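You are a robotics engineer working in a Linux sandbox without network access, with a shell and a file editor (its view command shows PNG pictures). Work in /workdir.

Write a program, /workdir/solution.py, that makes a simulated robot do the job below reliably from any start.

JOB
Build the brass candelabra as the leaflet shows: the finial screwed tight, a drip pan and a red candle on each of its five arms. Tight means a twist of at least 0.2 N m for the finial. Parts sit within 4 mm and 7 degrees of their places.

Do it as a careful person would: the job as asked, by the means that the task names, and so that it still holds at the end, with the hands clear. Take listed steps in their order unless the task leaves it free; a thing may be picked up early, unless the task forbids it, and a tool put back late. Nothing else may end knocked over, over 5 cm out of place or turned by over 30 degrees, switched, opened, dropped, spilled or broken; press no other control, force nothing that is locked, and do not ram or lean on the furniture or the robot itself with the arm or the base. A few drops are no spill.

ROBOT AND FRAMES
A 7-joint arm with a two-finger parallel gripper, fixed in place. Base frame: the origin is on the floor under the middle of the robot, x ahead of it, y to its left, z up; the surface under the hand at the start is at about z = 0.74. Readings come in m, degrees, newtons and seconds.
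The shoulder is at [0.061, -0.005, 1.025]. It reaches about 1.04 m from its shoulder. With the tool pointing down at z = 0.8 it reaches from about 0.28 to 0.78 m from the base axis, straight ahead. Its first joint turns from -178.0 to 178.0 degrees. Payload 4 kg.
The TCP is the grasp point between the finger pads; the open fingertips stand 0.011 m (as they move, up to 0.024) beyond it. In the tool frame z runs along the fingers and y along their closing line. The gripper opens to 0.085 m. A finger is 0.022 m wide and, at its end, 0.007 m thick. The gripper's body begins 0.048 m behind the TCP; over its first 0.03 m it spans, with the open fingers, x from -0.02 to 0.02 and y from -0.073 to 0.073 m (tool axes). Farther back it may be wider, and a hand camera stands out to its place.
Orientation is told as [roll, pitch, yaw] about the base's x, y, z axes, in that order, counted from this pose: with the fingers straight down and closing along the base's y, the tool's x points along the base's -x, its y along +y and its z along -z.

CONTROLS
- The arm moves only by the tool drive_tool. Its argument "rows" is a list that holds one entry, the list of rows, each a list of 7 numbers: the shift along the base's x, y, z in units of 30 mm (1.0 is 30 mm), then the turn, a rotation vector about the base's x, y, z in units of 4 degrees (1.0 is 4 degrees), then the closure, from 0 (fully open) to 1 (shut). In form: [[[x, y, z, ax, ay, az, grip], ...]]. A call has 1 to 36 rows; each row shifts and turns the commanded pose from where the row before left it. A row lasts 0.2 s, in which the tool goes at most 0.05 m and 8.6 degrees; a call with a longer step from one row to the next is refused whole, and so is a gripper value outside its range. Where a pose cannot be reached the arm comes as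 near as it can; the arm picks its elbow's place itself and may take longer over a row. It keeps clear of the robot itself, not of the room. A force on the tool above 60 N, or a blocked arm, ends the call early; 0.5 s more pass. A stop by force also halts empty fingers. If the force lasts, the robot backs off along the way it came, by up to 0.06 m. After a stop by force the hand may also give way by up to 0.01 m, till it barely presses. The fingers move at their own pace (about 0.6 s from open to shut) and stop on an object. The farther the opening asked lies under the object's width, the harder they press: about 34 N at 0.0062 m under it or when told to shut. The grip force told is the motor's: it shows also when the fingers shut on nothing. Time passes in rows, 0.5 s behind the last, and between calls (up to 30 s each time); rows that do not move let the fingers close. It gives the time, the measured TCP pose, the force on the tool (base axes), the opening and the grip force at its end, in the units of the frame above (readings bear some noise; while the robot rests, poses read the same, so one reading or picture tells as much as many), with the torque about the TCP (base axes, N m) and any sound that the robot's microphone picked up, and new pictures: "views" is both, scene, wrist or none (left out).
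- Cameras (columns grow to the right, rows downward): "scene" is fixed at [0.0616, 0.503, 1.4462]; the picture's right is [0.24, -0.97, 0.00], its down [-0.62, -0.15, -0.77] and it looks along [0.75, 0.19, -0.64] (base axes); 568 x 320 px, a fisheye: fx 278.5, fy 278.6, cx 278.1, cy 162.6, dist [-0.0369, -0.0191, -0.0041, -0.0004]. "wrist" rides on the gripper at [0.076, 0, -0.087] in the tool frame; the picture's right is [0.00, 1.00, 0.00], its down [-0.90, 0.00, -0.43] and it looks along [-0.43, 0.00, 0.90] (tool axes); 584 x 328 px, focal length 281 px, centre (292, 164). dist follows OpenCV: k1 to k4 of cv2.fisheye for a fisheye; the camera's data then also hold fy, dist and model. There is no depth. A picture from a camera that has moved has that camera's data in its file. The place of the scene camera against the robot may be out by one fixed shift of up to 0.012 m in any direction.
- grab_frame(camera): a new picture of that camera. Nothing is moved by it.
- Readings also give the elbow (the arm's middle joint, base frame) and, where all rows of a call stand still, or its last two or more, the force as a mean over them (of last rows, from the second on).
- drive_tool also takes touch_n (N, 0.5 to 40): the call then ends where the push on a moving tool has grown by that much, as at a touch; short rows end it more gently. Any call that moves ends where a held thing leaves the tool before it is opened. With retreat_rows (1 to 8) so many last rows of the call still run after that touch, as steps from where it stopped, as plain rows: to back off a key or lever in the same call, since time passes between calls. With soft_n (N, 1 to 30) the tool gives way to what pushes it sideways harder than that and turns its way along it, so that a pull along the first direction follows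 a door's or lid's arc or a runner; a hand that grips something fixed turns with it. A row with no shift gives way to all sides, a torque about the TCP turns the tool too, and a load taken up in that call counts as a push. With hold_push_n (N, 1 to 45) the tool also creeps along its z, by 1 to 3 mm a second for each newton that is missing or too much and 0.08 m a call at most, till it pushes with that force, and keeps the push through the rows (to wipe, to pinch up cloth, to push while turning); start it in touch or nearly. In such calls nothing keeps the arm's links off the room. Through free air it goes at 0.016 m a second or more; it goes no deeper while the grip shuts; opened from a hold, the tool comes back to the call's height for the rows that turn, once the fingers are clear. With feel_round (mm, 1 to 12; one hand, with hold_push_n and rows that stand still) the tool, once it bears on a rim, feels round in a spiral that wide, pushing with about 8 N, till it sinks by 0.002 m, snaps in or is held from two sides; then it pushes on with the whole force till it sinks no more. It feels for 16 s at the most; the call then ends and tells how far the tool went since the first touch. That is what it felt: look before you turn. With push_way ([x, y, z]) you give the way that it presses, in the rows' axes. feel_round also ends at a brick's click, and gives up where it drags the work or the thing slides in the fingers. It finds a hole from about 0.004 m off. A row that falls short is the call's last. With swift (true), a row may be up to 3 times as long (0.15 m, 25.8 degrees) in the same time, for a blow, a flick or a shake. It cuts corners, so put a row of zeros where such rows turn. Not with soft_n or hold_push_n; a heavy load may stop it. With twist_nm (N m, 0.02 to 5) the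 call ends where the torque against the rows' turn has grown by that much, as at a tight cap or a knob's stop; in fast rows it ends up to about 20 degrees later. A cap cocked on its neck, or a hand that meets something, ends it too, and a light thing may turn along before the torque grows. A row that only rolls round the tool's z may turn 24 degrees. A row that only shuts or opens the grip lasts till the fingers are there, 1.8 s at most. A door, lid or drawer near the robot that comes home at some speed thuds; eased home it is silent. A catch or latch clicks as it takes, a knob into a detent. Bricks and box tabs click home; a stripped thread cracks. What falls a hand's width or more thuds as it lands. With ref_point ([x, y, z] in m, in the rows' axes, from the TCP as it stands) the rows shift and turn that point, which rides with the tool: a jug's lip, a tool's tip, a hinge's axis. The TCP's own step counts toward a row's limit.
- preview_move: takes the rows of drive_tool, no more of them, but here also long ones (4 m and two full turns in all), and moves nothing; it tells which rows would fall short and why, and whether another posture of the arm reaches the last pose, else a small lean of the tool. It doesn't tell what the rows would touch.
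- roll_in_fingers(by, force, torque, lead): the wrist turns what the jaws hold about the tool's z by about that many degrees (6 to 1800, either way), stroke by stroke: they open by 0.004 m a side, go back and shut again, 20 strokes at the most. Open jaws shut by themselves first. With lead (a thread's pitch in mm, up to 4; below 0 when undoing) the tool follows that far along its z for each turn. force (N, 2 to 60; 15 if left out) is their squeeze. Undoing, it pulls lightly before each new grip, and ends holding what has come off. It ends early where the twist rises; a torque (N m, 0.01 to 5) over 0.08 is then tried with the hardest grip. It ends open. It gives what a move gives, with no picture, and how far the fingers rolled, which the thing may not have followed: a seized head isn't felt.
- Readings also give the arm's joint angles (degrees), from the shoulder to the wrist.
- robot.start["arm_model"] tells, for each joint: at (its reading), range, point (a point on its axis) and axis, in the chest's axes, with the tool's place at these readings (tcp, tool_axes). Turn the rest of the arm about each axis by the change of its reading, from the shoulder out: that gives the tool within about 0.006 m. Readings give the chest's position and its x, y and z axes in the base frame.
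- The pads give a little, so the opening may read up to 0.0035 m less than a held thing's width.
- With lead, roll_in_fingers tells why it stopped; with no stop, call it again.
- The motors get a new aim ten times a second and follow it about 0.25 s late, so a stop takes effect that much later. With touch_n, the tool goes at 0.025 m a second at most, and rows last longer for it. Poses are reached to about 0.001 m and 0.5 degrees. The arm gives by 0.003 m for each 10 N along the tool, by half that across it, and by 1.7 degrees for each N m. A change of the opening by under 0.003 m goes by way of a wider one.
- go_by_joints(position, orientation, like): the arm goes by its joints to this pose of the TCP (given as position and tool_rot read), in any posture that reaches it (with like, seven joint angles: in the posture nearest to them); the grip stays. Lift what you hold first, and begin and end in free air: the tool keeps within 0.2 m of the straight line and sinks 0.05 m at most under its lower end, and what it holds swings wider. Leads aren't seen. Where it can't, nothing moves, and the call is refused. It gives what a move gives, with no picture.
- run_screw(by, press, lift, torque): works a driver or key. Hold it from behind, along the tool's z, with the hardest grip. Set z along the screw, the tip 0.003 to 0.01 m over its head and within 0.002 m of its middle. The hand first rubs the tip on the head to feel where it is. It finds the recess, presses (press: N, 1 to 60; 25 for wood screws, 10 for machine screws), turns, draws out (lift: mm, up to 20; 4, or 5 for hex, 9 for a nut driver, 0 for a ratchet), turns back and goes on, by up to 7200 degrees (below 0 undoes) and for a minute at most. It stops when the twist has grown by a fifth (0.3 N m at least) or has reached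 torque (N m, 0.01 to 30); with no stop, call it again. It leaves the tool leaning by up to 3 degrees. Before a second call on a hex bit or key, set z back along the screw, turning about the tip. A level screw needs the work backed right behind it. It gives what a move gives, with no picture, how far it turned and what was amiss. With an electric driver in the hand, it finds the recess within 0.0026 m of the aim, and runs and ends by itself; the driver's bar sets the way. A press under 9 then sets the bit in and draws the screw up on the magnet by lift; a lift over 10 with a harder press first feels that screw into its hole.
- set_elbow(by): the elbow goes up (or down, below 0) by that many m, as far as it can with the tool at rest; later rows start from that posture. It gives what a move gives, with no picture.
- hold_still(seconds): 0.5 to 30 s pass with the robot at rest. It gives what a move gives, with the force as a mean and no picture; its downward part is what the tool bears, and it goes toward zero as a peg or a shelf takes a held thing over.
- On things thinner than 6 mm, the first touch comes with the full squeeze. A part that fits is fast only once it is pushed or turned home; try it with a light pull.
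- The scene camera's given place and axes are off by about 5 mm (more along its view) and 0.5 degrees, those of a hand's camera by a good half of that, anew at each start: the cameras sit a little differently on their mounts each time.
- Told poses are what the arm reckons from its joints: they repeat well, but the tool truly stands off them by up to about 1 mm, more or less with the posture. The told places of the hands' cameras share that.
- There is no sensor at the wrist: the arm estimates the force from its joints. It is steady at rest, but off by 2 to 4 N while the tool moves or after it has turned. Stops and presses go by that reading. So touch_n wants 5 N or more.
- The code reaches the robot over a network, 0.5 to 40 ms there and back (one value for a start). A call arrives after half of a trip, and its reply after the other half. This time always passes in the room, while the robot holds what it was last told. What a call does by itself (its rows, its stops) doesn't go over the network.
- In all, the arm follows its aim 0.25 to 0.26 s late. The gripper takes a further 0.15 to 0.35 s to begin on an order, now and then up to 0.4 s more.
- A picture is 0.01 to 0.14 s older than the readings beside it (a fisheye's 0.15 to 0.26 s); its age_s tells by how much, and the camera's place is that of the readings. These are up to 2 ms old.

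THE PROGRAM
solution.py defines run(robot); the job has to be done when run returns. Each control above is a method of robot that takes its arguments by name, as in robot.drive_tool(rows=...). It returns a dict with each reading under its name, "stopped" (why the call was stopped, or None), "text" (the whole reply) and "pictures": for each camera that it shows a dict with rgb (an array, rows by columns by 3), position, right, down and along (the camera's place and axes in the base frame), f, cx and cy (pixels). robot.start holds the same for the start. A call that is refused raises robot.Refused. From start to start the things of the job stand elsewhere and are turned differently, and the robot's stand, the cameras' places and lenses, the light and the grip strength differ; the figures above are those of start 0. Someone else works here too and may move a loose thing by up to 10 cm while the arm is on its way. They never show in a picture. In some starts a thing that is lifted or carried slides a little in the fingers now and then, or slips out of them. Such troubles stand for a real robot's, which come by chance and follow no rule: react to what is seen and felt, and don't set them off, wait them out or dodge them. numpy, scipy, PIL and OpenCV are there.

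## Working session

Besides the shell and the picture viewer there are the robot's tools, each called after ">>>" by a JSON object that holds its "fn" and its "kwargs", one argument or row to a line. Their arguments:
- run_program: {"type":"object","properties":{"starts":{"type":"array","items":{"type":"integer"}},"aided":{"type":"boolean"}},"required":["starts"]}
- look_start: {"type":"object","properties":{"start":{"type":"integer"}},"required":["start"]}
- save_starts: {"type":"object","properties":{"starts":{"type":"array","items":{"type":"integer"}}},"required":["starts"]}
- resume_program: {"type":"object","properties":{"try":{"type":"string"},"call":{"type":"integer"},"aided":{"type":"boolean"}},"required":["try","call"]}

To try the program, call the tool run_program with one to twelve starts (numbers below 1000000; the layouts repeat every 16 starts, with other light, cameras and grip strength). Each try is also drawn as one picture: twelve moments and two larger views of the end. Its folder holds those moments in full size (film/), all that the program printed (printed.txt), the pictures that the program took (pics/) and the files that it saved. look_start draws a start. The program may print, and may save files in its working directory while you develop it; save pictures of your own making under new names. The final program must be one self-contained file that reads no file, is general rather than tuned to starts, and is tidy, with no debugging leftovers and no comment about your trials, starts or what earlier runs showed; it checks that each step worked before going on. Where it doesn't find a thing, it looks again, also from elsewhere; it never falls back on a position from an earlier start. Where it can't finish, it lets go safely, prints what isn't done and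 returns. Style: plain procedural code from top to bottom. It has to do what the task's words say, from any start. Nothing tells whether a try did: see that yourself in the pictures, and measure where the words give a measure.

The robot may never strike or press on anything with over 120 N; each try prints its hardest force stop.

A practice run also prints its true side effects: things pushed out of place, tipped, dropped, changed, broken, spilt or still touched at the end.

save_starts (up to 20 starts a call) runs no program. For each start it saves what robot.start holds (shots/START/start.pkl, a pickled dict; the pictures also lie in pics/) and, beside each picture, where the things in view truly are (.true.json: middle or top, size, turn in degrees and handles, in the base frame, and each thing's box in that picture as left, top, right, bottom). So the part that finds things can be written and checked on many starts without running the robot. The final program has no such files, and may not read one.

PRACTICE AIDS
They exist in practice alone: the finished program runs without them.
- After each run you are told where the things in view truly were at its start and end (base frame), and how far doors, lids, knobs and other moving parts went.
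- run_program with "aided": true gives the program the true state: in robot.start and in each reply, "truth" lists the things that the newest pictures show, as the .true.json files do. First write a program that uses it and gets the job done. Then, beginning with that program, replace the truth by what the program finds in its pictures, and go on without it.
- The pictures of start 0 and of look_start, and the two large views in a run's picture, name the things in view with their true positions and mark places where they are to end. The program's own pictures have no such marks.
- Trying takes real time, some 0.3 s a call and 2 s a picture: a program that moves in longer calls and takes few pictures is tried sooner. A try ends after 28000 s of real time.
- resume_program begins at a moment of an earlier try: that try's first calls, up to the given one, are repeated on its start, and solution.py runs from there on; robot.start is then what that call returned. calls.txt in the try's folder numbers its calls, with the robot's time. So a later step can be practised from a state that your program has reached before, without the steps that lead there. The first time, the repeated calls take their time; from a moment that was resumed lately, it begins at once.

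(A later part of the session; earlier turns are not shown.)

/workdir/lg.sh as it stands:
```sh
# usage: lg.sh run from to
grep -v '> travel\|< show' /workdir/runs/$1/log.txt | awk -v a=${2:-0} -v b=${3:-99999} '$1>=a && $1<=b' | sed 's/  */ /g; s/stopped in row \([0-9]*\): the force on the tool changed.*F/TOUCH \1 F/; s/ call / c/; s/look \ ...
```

```bash
cd /workdir && sh lg.sh 020_start8 200 700 190 | grep -v "^ *[0-9.]* pic\|elbow \[\|settle\|find_rod\|find_hub\|by_joints True" | head -60; grep -h -B1 "see_peg depth" runs/0[12]*/log.txt | grep find_hub | awk '{print $4}' | sort | head -5
```

```text
 205.9 < confirm 0.81 err [ 32. -34. 0.2] tilt 3.8/4 yaw 43.3/43.0
 208.8 < feel_to miss [-0.2 0.1 -0.1] F [1.8, -0.6, -0.8]
 210.5 < close_on w 0.012 miss [-0.1 0. 0.1] F [0.8, -1.0, 0.1]
 213.2 > plug_in arm
 216.9 < study_hold 0.83 err [ 59.2 -142.3 171.1] tilt 0.4/4 yaw 45.4/43.0 hold [-15.7 -0. 22.3] w 0.012 sag -0
 232.3 < feel_to miss [ 0.2 -0.4 0.2] F [1.3, 4.5, -3.1]
 237.9 < feel_to miss [-0.4 0. -0.1] F [-0.5, 1.2, -0.2]
 237.9 < enter True miss [-0.4 0. -6.1] F [-0.5, 1.2, -0.2]
 238.9 < feel_to miss [-0.5 0.1 -0.1] F [-1.1, -2.8, -1.9]
 251.5 < sits True arm [0.8] err [ 193.9 -194.8 53.9] tilt 2.1/4 yaw -26.5/43.0
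 251.5 > clear_sweep
 251.5 > pick_arm arm
 256.4 < confirm 0.84 err [-0.2 0.1 -0.5] tilt 4.0/4 yaw 43.3/43.0
 259.2 < feel_to miss [ 0.5 -0.1 -0.4] F [2.3, 1.3, 0.7]
 260.9 < close_on w 0.012 miss [ 0.2 0.1 -0.3] F [1.0, 2.3, 1.5]
 263.6 > plug_in arm
 265.7 STAGED DROP [156.5 599.5 941.8]
 269.4 !! travel the arm slipped out of the fingers w 0.0 shut 0.012
 269.4 > survey
 269.4 > flip_wrist False
 340.1 > inspect [arm] [246.6 728.7 759.1]
 340.1 > look_round [246.6 728.7 759.1] 4
 381.8 < find_tumbled arm merit 0.37 err [ 12.2 -17.1 24.7] tilt 40.8/4 yaw 170.6/43.0
 381.8 < inspect False 
 381.8 > inspect [arm] [161.3 692. 799.1]
 381.8 > look_round [161.3 692. 799.1] 4
 381.8 WINDS UP
 393.5 # 191 out of reach, approached as far as the arm can: row 6 (row 6: joint 4 at its end (1 is at the shoulder); short by 0.003 m and 3.0 degrees) F [6.7, 1.6, -0.7] w 0.0852
 394.3 # 192 out of reach, approached as far as the arm can: row 1 (row 1: joint 4 at its end (1 is at the shoulder); short by 0.005 m and 6.0 degrees) F [5.6, 2.0, -0.3] w 0.0852
 395.4 > regain [ 69.3 655. 887.8] h22/l60
 396.4 # 194 out of reach, approached as far as the arm can: row 1 (row 1: joint 4 at its end (1 is at the shoulder); short by 0.013 m and 0.0 degrees) F [4.5, 1.6, -0.2] w 0.0852
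 427.6 > regain [198.3 599.9 925.4] h112/l60
 442.9 < find_tumbled arm merit 0.52 err [ -4.5 -6.5 -22.1] tilt 104.9/99 yaw -144.3/17.0
 442.9 < inspect True arm fallen [226.4 712.4 709.1] err [ -4.5 -6.5 -22.1] tilt 104.9/99 yaw -144.3/17.0
 442.9 < survey fix [-1.2 3.1 1.4] [-3.3 -1.3 -0.6] table 0.7402 missing [] fallen [arm]
 442.9 < plan_odd_grip p [211.2 668.2 809.8] R h172/l25 pivot [ 87.6 0. -33.7] width 0.0095 purpose put down worth -5.333 flipped False way [-396.8 -140.7 907.1]
 442.9 > pick_oddly arm view
 477.9 < feel_to miss [-0.3 0.5 -0.9] F [0.5, 0.8, -0.3]
 480.4 < close_on w 0.0084 miss [0.6 0.4 0.4] F [1.2, 0.2, 1.2]
 481.7 # 221 stopped in row 2: the held thing left the tool; the commanded pose is now the measured one F [2.6, 0.7, 2.5] w 0.0
 481.7 !! feel_to the arm slipped out of the fingers w 0.0 shut 0.0084
 481.7 > survey
 542.4 > inspect [arm] [245.8 726.3 759.5]
 542.4 > look_round [245.8 726.3 759.5] 4
 582.8 < find_tumbled arm merit 0.29 err [ 3.5 -16.4 24.8] tilt 56.7/4 yaw 167.7/43.0
 582.8 < inspect False 
 582.8 > inspect [arm] [157.9 694.8 801.9]
 582.8 > look_round [157.9 694.8 801.9] 4
 582.8 WINDS UP
 594.5 # 272 out of reach, approached as far as the arm can: row 6 (row 6: joint 4 at its end (1 is at the shoulder); short by 0.002 m and 3.0 degrees) F [4.5, 0.5, 4.4] w 0.0852
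 595.4 # 273 out of reach, approached as far as the arm can: row 1 (row 1: joint 4 at its end (1 is at the shoulder); short by 0.003 m and 6.0 degrees) F [5.1, 2.9, 2.3] w 0.0852
 596.5 > regain [ 97.2 616.4 896. ] h52/l60
 597.5 # 275 out of reach, approached as far as the arm can: row 1 (row 1: joint 4 at its end (1 is at the shoulder); short by 0.013 m and 0.0 degrees) F [4.5, 1.0, 2.5] w 0.0852
 598.6 < by_joints False like [ 107.6 24.7 0. 102.9 82.3 46.1 -115.1] now [ 52. 81. -14. 1. -36. 107. 95.]
 598.6 > unwind False
 611.0 < by_joints False like [ 90.3 18.3 1.1 101.5 39.6 29.1 -55.9] now [ 73. 12. 2. 100. -3. 12. 3.]
 611.0 < by_joints False like [ 107.6 24.7 0. 102.9 82.3 46.1 -115.1] now [ 73. 12. 2. 100. -3. 12. 3.]
 636.7 > regain [195.4 603. 925.4] h112/l60
 651.3 < find_tumbled arm merit 0.83 err [-1. 1. -0.3] tilt 92.8/92 yaw 11.6/12.0
 651.3 < inspect True arm fallen [154. 693.1 802.7] err [-1. 1. -0.3] tilt 92.8/92 yaw 11.6/12.0
0.18
0.18
0.28
0.38
0.42
```

```bash
cd /workdir && wc -l src/*.py && cat src/p7_job.py
```

```text
     1 src/armmodel.py
    92 src/geo.py
    19 src/ik.py
   236 src/p1_shapes.py
   226 src/p2_vision.py
   222 src/p3_find.py
   299 src/p4_move.py
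   250 src/p5_survey.py
   430 src/p6_grip.py
   492 src/p7_job.py
    11 src/x1.py
    19 src/x2.py
    29 src/x3.py
    18 src/x4.py
    24 src/x5.py
    31 src/x6.py
    63 src/x7.py
     9 src/x8.py
    13 src/x9.py
    48 src/xlib.py
   136 src/z_debug.py
  2668 total


# ---------------------------------------------------------------- the stem

def enter(p, R, depth, push, spiral):
    """From just above p, where the part meets its opening, goes in by depth; feels round if it bears on the rim."""
    settle(p + UP * 0.003, R)
    if feel_to(p - UP * depth, R, 0.003, (8, 8)) > 0.0015:
        drive([W["aim"]] * 2, hold_push_n=push, feel_round=spiral, push_way=[0, 0, -1])
        W["aim"] = W["p"], W["R"]
    return W["p"][2] < p[2] - depth + 0.0015


def sits(part, views, give):
    """Whether the views bear out that the part is where it is taken to be."""
    views = [view for view in views if match(part, view, 1.5)["sight"] > 0.3]
    if not views:
        return False
    seen = refitted(part, views, give, 5)
    near = np.linalg.norm(seen["t"] - part["t"]) < 0.004 and angle_between(seen["R"][:, 2], part["R"][:, 2]) < 7
    if part["kind"] == "candle":
        head = np.array([spin(a) @ (0.005, 0, 0.09) for a in range(0, 360, 45)]) @ seen["R"].T + seen["t"]
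        if np.mean([sample(view["wax"], project(view, head)) for view in views]) < 0.3:
            return False
    return near and seen["share"] > 0.3


def verify(part, R, t, give=(3, 3, 0, 0, 0, 0)):
    """Looks whether the part that was let go sits in its place, if need be from other sides as well."""
    view = look()
    watch(view)
    part.update(R=R, t=t)
    if not sits(part, [view], give) and not sits(part, look_round(t + R @ middle_of(part["kind"]), 3), give):
        forget(part)
        raise Trouble(f"the {part['kind']} is not in its place")


def onto_rod(part, depth):
    """Brings the held part over the rod and threads it on by depth."""
    kind, foot = part["kind"], the("foot")
    heading = bearing(foot["t"])
    if kind == "hub":
        heading += wrapped(facing(W["R"]) + entry_heading() - heading_of(part["R"][:, 0]) - heading, 72)
    for _ in range(3):
        p, R = pose_for(part, upright(part, heading), np.zeros(3), foot["t"] + UP * (ROD_TOP + 0.02))
        find_rod([show(part, p, R, 0.09, flipped=False)])
        p, R = pose_for(part, upright(part, heading), np.zeros(3), foot["t"] + UP * ROD_TOP)
        off_axis = angle_between(R[:, 2], -UP) > 5 or abs(part["hold"][1][0]) > 0.003
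        if kind == "finial" and off_axis or ease(p, R) < -10:
            break
        go(p + UP * 0.02, R)
        if enter(p, R, depth, 8, 4):
            return
        rise(0.02)
    part["purpose"] = "put down"
    raise Trouble(f"the {kind} does not go onto the rod")


def stack(part):
    """Threads the held part onto the rod and lowers it to its seat."""
    kind, foot = part["kind"], the("foot")
    onto_rod(part, 0.008)
    seat = foot["t"] + UP * SEATS[kind]
    above = 0.004 if kind == "thick" else 0.001
    if feel_to(*pose_for(part, part["R"], np.zeros(3), seat + UP * above)) > 0.008:
        rise(foot["t"][2] + ROD_TOP + 0.02 - part["t"][2], 0.015)
        raise Trouble(f"the {kind} sticks on the rod")
    heading = heading_of(part["R"][:, 0])
    release(part, "mounted")
    rise(max(0.07, foot["t"][2] + ROD_TOP + 0.03 - W["p"][2]))
    verify(part, spin(heading), seat)
    foot["hidden"] = 0.024, SEATS[kind] + SHAPES[kind]["profile"][:, 1].max()


def roll(by, lead, calls):
    """Rolls the finial in the fingers, by so much at a call, until the robot stops; returns why, and the turns made."""
    turns = 0
    for _ in range(calls):
        reply = note(W["robot"].roll_in_fingers(by=by, force=15, torque=0.3, lead=lead))
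        turns += reply["fingers rolled"] / 360
        if reply["stopped"]:
            break
    W["aim"], W["closure"] = (W["p"], W["R"]), 1 - W["opening"] / WIDEST
    return reply["stopped"] or "", turns


def screw_on(finial):
    """Sets the finial on the rod's thread and rolls it until it is tight; if it binds early, backs off and goes on."""
    onto_rod(finial, 0.004)
    seat = the("foot")["t"] + UP * SEATS["finial"]
    seated = pose_for(finial, finial["R"], np.zeros(3), seat)[0]
    finial["state"], stopped, turns = "mounted", "", 0
    for _ in range(3):
        if stopped:
            turns += roll(-360, -1.25, 1)[1]
        elif W["p"][2] < seated[2]:
            go(seated + UP * 0.003)
        stopped, made = roll(720, 1.25, 4)
        turns += made
        W["tight"] = "torque asked for" in stopped and (turns > 5.5 or W["p"][2] < seated[2] + 0.003)
        if W["tight"]:
            break
    release(finial, "mounted", 0.045)
    rise(0.04)
    verify(finial, np.eye(3), seat)


# ---------------------------------------------------------------- the arms

def clear_sweep():
    """Moves the foot if the arms, as they go round, would meet something, or if it stands out of easy reach."""
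    foot, cells = the("foot"), map_cells()
    things = parts(state="loose") + parts(state="fallen")
    top, reach = heights(things), gap(cells, W["shoulder"])
    slack = np.min([room_below(top, 0.062) - 0.132, room_below(top, 0.098) - 0.147, 0.66 - reach, reach - 0.5], axis=0)
    if slack[cell_of(foot["t"])] >= 0:
        return
    floor, spots = room_below(top, -0.01), cells[gap(cells, foot["t"]) < 0.13]
    way = np.min([floor[cell_of(foot["t"] + (spots - foot["t"]) * s)] for s in (0.4, 0.7, 1)], axis=0)
    score = np.minimum(slack[cell_of(spots)], 0.008) + 3 * np.minimum(way - 0.075, 0) - 0.1 * gap(spots, foot["t"])
    spot = spots[score.argmax()]
    if gap(spot, foot["t"]) < 0.005:
        return
    heading, lean, _ = best_grip("foot", foot["t"], things)
    p, R = grip_pose("foot", foot["t"], heading, lean)
    before = spin(heading) @ (-0.06, 0, 0.07)
    travel(p + before, R, 0.04, False)
    find_rod([look()])
    p, R = grip_pose("foot", foot["t"], heading, lean)
    go(p + UP * 0.07)
    feel_to(p)
    set_opening(0)
    by = spot - foot["t"]
    rise(0.012, 0.004)
    go(W["aim"][0] + by, step=0.008)
    rise(-0.012, 0.003)
    set_opening(0.04)
    move_mounted(by)
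    go(p + by + UP * 0.07)
    go(p + by + before)
    find_rod([look()])


def plan_arms():
    """Chooses how the arms will stand at the end, and returns the loose parts that they would shut in."""
    foot, plans = the("foot"), []
    near = [p for p in parts(state="loose") if p["kind"] != "arm" and gap(p["t"], foot["t"]) < 0.22]
    for heading in entry_heading() + np.arange(-36, 36, 6):
        arms = [new_part("arm", t, R) for R, t in sockets(dict(the("hub"), R=spin(heading)))]
        pans = [new_part("pan", cup_point(arm, CUP_SEATS["pan"])) for arm in arms]
        rooms = [plan_pick(p, others(p) + arms + pans * (p["kind"] in CUP_SEATS))[2] for p in near]
        shut_in = [p for p, room in zip(near, rooms) if room < 0.008]
        plans.append((sum(5 if p["kind"] == "candle" else 1 for p in shut_in) - sum(rooms), heading, shut_in))
    _, W["final_heading"], shut_in = min(plans, key=lambda plan: plan[0])
    return [p for p in shut_in if p["kind"] != "candle"]


def turn_about_rod(angle, up=0.0):
    """Swings the tool about the rod."""
    (p, R), centre = W["aim"], the("foot")["t"]
    steps = np.linspace(0, 1, 2 + int(abs(angle) / 6))[1:]
    drive([(centre + spin(angle * s) @ (p - centre) + UP * up * s, spin(angle * s) @ R) for s in steps])


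def turn_hub(angle):
    """Turns the hub by the cup of one of its arms, in as many swings as it takes."""
    centre, swings = the("foot")["t"], math.ceil(abs(angle) / 55 - 0.05)
    maps, cloud = margins(parts(state="loose")), hand_skin(0.045)
    for swing in [angle / max(swings, 1)] * swings:
        options = []
        for arm, turn in itertools.product(parts("arm", "mounted"), (-90, -60, 60, 90, 120, 150, 180, 210, 240, 0)):
            heading = heading_of(arm["R"][:, 0]) + turn
            p, R = grip_pose("arm", cup_point(arm, 0), heading, 20)
            poses = [(centre + spin(swing * s) @ (p - centre), spin(swing * s) @ R) for s in (0, 0.5, 1)]
            if all(room_for(cloud @ B.T + q, maps) for q, B in poses):
                options.append((min(ease(q + UP * up, B) for q, B in poses for up in (0, 0.07)), heading, arm))
        comfort, heading, arm = max(options, key=lambda option: option[0], default=(0, 0, None))
        if comfort <= 0:
            raise Trouble("no cup is in reach to turn the hub by")
        p, R = grip_pose("arm", cup_point(arm, 0), heading, 20)
        travel(p + UP * 0.07, R, 0.045, False)
        find_cup(arm, look())
        if feel_to(*grip_pose("arm", cup_point(arm, 0), heading, 20)) > 0.003:
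            W["stale"] = True
            raise Trouble("the fingers met something on their way to a cup")
        set_opening(0)
        turn_about_rod(swing)
        move_mounted(0, swing)
        set_opening(0.045)
        rise(0.07)
    study_candelabra()


def turn_to_socket(heading):
    """The least turn of the hub that makes a free socket point to heading."""
    return min([wrapped(heading - heading_of(R[:, 0])) for R, _ in open_places("arm")], key=abs)


def hover_arm(arm):
    """Holds the arm before the free socket and sees both; sets the arm level again if it has swung down."""
    for _ in range(4):
        R, t = arm_place(the("hub"), entry_heading())
        p, tool = root_grip_pose(dict(R=R, t=t))
        view = show(arm, p + UP * 0.115, tool, 0.11, 0.06, True)
        if -12 < sag_of(arm) < 7 and arm["share"] > 0.4:
            find_rod([view])
            find_hub(view)
            return
        if sag_of(arm) > 0:
            level_arm(arm)
    arm["purpose"] = "put down"
    raise Trouble("an arm sits askew in the fingers")


def plug_in(arm):
    """Plugs the arm, held by its root, into the free socket, and by it turns the hub on for the next."""
    hub = the("hub")
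    for _ in range(3):
        hover_arm(arm)
        R, t = arm_place(hub, entry_heading())
        p, tool = pose_for(arm, R, PEG_TIP, t + R @ (PEG_TIP * [1, 1, 0]))
        settle(p + UP * 0.095, tool)
        if feel_to(p + UP * 0.007) < 0.004 and enter(p, tool, 0.006, 5, 3):
            if feel_to(*pose_for(arm, R, np.zeros(3), t + UP * 0.001)) < 0.004:
                break
        go(p + UP * 0.11, step=0.015)
    else:
        arm["purpose"] = "put down"
        raise Trouble("an arm does not go into its socket")
    heading = heading_of(R[:, 0])
    last = len(parts("arm", "mounted")) == 4
    angle = wrapped(W["final_heading"] - heading, 72) if last else entry_heading() - 72 - heading
    turn_about_rod(angle)
    move_mounted(0, angle)
    release(arm, "mounted", 0.017)
    rise(0.025)
    turn_about_rod(-angle, 0.03)
    rise(0.06)
    set_opening(0.07)
    seat_arms()
    verify(arm, arm["R"], arm["t"], (0.5, 0.5, 0.5, 0, 1, 3))


def plan_socket(hold):
    """The heading of the socket, and the wrist's posture, in which an arm so held by its cup goes in most easily."""
    hub, options = the("hub"), []
    maps, cloud = margins(parts(state="loose"))[1:], hand_skin(0.045)
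    for heading, flipped in itertools.product(range(0, 360, 6), (False, True)):
        R = spin(heading)
        p, tool = pose_for(dict(hold=hold), R, np.zeros(3), hub["t"] + R @ SOCKET)
        comfort = min(ease(p + UP * up, tool, flipped) for up in (0, 0.11))
        if comfort > 3 and room_for(cloud @ tool.T + p, maps):
            options.append((min(comfort, 20) - abs(turn_to_socket(heading)) / 20 - 5 * flipped, heading, flipped))
    return max(options)[1:] if options else None


def fetch_fallen_arm(arm):
    """Takes up a fallen arm by its cup; if it can be plugged in so, a free socket is first turned to suit."""
    grip = find_odd_grip(arm)
    hold = grip["R"].T @ arm["R"], (arm["t"] - grip["p"]) @ grip["R"]
    tool = hold[0].T
    suits = grip["width"] > ROOT_WIDTH and tool[2, 2] < -0.4 and tool[2, 0] > -0.6 and abs(tool[0, 1]) > 0.8
    socket = plan_socket(hold) if suits else None
    if socket and parts("arm", "mounted"):
        turn_hub(turn_to_socket(socket[0]))
    pick_oddly(arm, grip)
    if socket and abs(turn_to_socket(socket[0])) < 15:
        arm.update(purpose="plug in by the cup", socket=socket)


def see_peg(arm, heading):
    """Looks at the arm that is held by its cup and at the hub; returns the socket and the peg's depth in it."""
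    view = look()
    arm.update(refitted(arm, [view], (0.5, 0.5, 0.5, 1, 1, 1), 2, pivot=arm["t"] + arm["R"] @ arm["pivot"]))
    arm["hold"] = W["R"].T @ arm["R"], (arm["t"] - W["p"]) @ W["R"]
    find_hub(without([arm], view))
    R, t = arm_place(the("hub"), heading)
    return R, t, t[2] - (arm["t"] + arm["R"] @ PEG_TIP)[2]


def plug_in_by_cup(arm):
    """Plugs in an arm that is held by its cup. That grip bears little push, so the eye takes the place of touch."""
    heading, flipped = arm["socket"]
    R, t = arm_place(the("hub"), heading)
    find_rod([show(arm, *pose_for(arm, R, np.zeros(3), t + UP * 0.06), 0.03, 0, flipped)])
    for _ in range(3):
        for above in (0.012, 0.003):
            settle(*pose_for(arm, R, PEG_TIP, t + R @ (PEG_TIP * [1, 1, 0]) + UP * above))
            R, t, _ = see_peg(arm, heading)
        p, tool = pose_for(arm, R, PEG_TIP, t + R @ (PEG_TIP * [1, 1, 0]))
        spiral = [(p + spin(a) @ (a / 600000, 0, -0.0025), tool) for a in range(0, 901, 45)]
        drive([(p + UP * 0.002, tool), (p, tool)] + spiral + [(p - UP * 0.004, tool), (p - UP * 0.007, tool)])
        R, t, depth = see_peg(arm, heading)
        if depth > 0.004:
            break
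    else:
        rise(0.04, 0.01)
        arm["purpose"] = "put down"
        raise Trouble("a fallen arm does not go into its socket")
    feel_to(*pose_for(arm, R @ spin(0, 1), np.zeros(3), t), 0.003, (8, 8))
    release(arm, "mounted")
    rise(0.07)
    seat_arms()
    verify(arm, arm["R"], arm["t"], (0.5, 0.5, 0.5, 0, 1, 3))
    if len(parts("arm", "mounted")) == 5:
        turn_hub(wrapped(W["final_heading"] - heading_of(R[:, 0]), 72))


def fetch_arm():
    """Takes the outermost arm from the rack that has no fallen one on it; arms that have fallen come last."""
    clear_sweep()
    if not parts("arm", "mounted"):
        for part in plan_arms():
            pick_any(part)
            put_down(part)
    racked = parts("arm", "loose")
    if not racked:
        return fetch_fallen_arm(parts("arm", "fallen")[0])
    if not socket_ready() and parts("arm", "mounted"):
        turn_hub(turn_to_socket(entry_heading()))
    middle = W["holders"]["bar"][1] if "bar" in W["holders"] else racked[0]["t"]
    pick_arm(max(racked, key=lambda arm: gap(arm["t"], middle) - 0.05 * gap(arm["t"], the("foot")["t"]) +
                 10 * min(distance_to(arm, parts(state="fallen")), 0.02)))


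# ---------------------------------------------------------------- pans and candles

def next_cup(kind):
    """The farthest arm that still lacks a part of this kind."""
    return max(bare_arms(kind), key=lambda arm: gap(cup_point(arm, 0), W["shoulder"]))


def grip_at_cup(kind, lean):
    """The heading of the hand at the next cup, and the room that it has there."""
    arm = next_cup(kind)
    cup = cup_point(arm, CUP_SEATS[kind])
    things = [p for p in parts() if p["state"] != "held" and p is not arm and
              (p["state"] != "mounted" or gap(p["t"], cup) > 0.03)]
    return best_grip(kind, cup, things, [max(lean, 0)])[::2]


def onto_cup(part):
    """Sets the held pan over, or the held candle into, the next cup that has none."""
    kind = part["kind"]
    arm, seat = next_cup(kind), CUP_SEATS[kind]
    for _ in range(4):
        lean = lean_for(part["hold"])
        heading, room = grip_at_cup(kind, lean)
        if room < 0:
            continue
        p, R = pose_for(part, upright(part, heading), np.zeros(3), cup_point(arm, CUP_RIM))
        find_cup(arm, show(part, p + UP * 0.025, R, 0.055, 0 if kind == "pan" else 0.03, False))
        if abs(lean_for(part["hold"]) - lean) > 5:
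            continue
        p, R = pose_for(part, upright(part, heading, arm["R"][:, 2]), np.zeros(3), cup_point(arm, CUP_RIM))
        go(p + UP * 0.025, R)
        if enter(p, R, 0.006, 5, 3):
            home = pose_for(part, part["R"], np.zeros(3), cup_point(arm, seat + 0.001))
            if feel_to(*home, pushes=(8, 10, 10)) < 0.004:
                break
        go(p + UP * 0.025, step=0.015)
    else:
        part["purpose"] = "put down"
        raise Trouble(f"a {kind} does not go onto its cup")
    release(part, "mounted")
    rise(0.06)
    part["hidden"] = (-1, 0.025) if kind == "candle" else (0, 0)
    verify(part, arm["R"], cup_point(arm, seat), (3, 3, 0, 2, 2, 0))


# ---------------------------------------------------------------- the job

ORDER = ("thick", "hub", "arm", "cover", "slim", "finial", "pan", "candle")
NAMES = dict(thick="thick baluster", hub="hub", arm="arms", cover="hub cover", slim="slim baluster", finial="finial",
             pan="drip pans", candle="candles")


def pick_any(part, leans=None):
    """Takes up a part in the usual grip if it stands upright and there is room for that, else in any grip."""
    if part["state"] == "loose" and plan_pick(part, others(part), leans)[2] > 0:
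        pick(part, leans)
    else:
        pick_oddly(part, find_odd_grip(part))


def in_the_way(arm):
    """Whether a fallen arm would hinder the mounting of the others, or be shut in by them."""
    return (distance_to(arm, others(arm)) < 0.005 or body(arm)[:, 2].max() > W["table"] + 0.05 or
            gap(cup_point(arm, 0), the("foot")["t"]) < 0.14)


def fetch(kind):
    """Takes up the next part of this kind, or first of all one that has fallen, unless there is no getting at it."""
    if W["stale"]:
        survey()
    if not parts("foot") or len(parts(kind, "mounted")) == len(parts(kind)) < COUNT[kind]:
        W["stale"] = True
        raise Trouble(f"no {kind if parts('foot') else 'foot'} is to be seen")
    the("foot")["state"] = "mounted"
    fallen = [part for part in parts(state="fallen") if part["kind"] != "arm" or in_the_way(part)]
    if fallen and not (W["stuck"] and parts(kind, "loose")):
        return pick_any(fallen[0])
    if len(parts(kind, "mounted")) == COUNT[kind]:
        return
    if kind == "arm":
        return fetch_arm()
    if kind == "thick":
        clear_sweep()
    if kind in ("cover", "pan") and not parts(kind, "mounted"):
        study_candelabra()
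    leans = [lean for lean in GRIPS[kind][3] if kind not in CUP_SEATS or grip_at_cup(kind, lean)[1] > 0]
    part = max(parts(kind, "loose"), key=lambda part: min(plan_pick(part, others(part), leans)[2], 0.012) -
               0.001 * gap(part["t"], the("foot")["t"]))
    pick_any(part, leans)
    if kind == "candle" and part["pivot"][2] > 0.07 and grip_at_cup(kind, lean_for(part["hold"]))[1] > 0.004:
        part["purpose"] = "mount"


def place(part):
    """Does with the held part what it was taken up for."""
    if part["purpose"] == "put down":
        put_down(part)
    elif part["purpose"] == "plug in by the cup":
        plug_in_by_cup(part)
    else:
        dict(arm=plug_in, finial=screw_on, pan=onto_cup, candle=onto_cup).get(part["kind"], stack)(part)


def mount_all(kind):
    """Mounts the parts of this kind, with some tries to spare; tells whether all are on."""
    troubles = []
    for _ in range(COUNT[kind] + 20):
        if len(parts(kind, "mounted")) == COUNT[kind] and not parts(state="held"):
            break
        try:
            if not parts(state="held"):
                fetch(kind)
            for part in parts(state="held"):
                place(part)
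            troubles, W["stuck"] = [], False
        except Trouble as trouble:
            troubles.append(str(trouble))
            print(f"Setback: {trouble}.")
            if troubles.count(troubles[-1]) == 5:
                break
    return len(parts(kind, "mounted")) == COUNT[kind]


def check_work():
    """Looks the finished candelabra over; a pan or candle that is not in its place counts as missing again."""
    views = study_candelabra()
    for part in parts("pan") + parts("candle"):
        give = (3, 3, 0.5, 3, 3, 0)
        if not sits(part, views, give) and not sits(part, look_round(part["t"] + middle_of(part["kind"]), 3), give):
            forget(part)
    return not missing()


def leave():
    """Sets down what is still held and lifts the open hand clear."""
    try:
        for part in parts(state="held"):
            put_down(part)
    except Trouble:
        for part in parts(state="held"):
            feel_to(W["p"] - UP * (body(part)[:, 2].min() - W["table"]))
            release(part, "fallen")
    set_opening(max(W["opening"], 0.04))
    go(np.r_[W["p"][:2], max(W["p"][2], W["table"] + 0.3)])


def run(robot):
    picture = robot.start["pictures"]["wrist"]
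    W.update(robot=robot, parts=[], skins={}, holders={}, dropped=set(), fix=np.zeros(6), table=0.74, tone=None,
             closure=0.0, flipped=False, calibrated=False, stale=True, stuck=False, tight=False, final_heading=0.0,
             clutter=np.zeros((MAP_CELLS, MAP_CELLS), np.float32), bare=np.zeros((MAP_CELLS, MAP_CELLS), bool))
    note(robot.start)
    W["aim"] = W["p"], W["R"]
    W["shoulder"] = np.array(robot.start["chest position"]) + np.array(robot.start["arm_model"]["point"][0]) * [1, 1, 0]
    W["mount"] = (picture["position"] - W["p"]) @ camera_axes(picture)
    W["lens"], W["sight"] = (picture["position"] - W["p"]) @ W["R"], picture["along"] @ W["R"]
    try:
        go(np.r_[W["p"][:2], max(W["p"][2], 1.07)])
        for _ in range(3):
            if not all(mount_all(kind) for kind in ORDER) or check_work():
                break
    except (Trouble, robot.Refused) as trouble:
        print(f"Stopping: {trouble}.")
    leave()
    undone = [f"{NAMES[kind]} ({len(parts(kind, 'mounted'))} of {COUNT[kind]} on)" for kind in ORDER
              if len(parts(kind, "mounted")) < COUNT[kind]] + ["tightening the finial"] * (not W["tight"])
    print("Not done: " + ", ".join(undone) if undone else "The candelabra is built.")
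```

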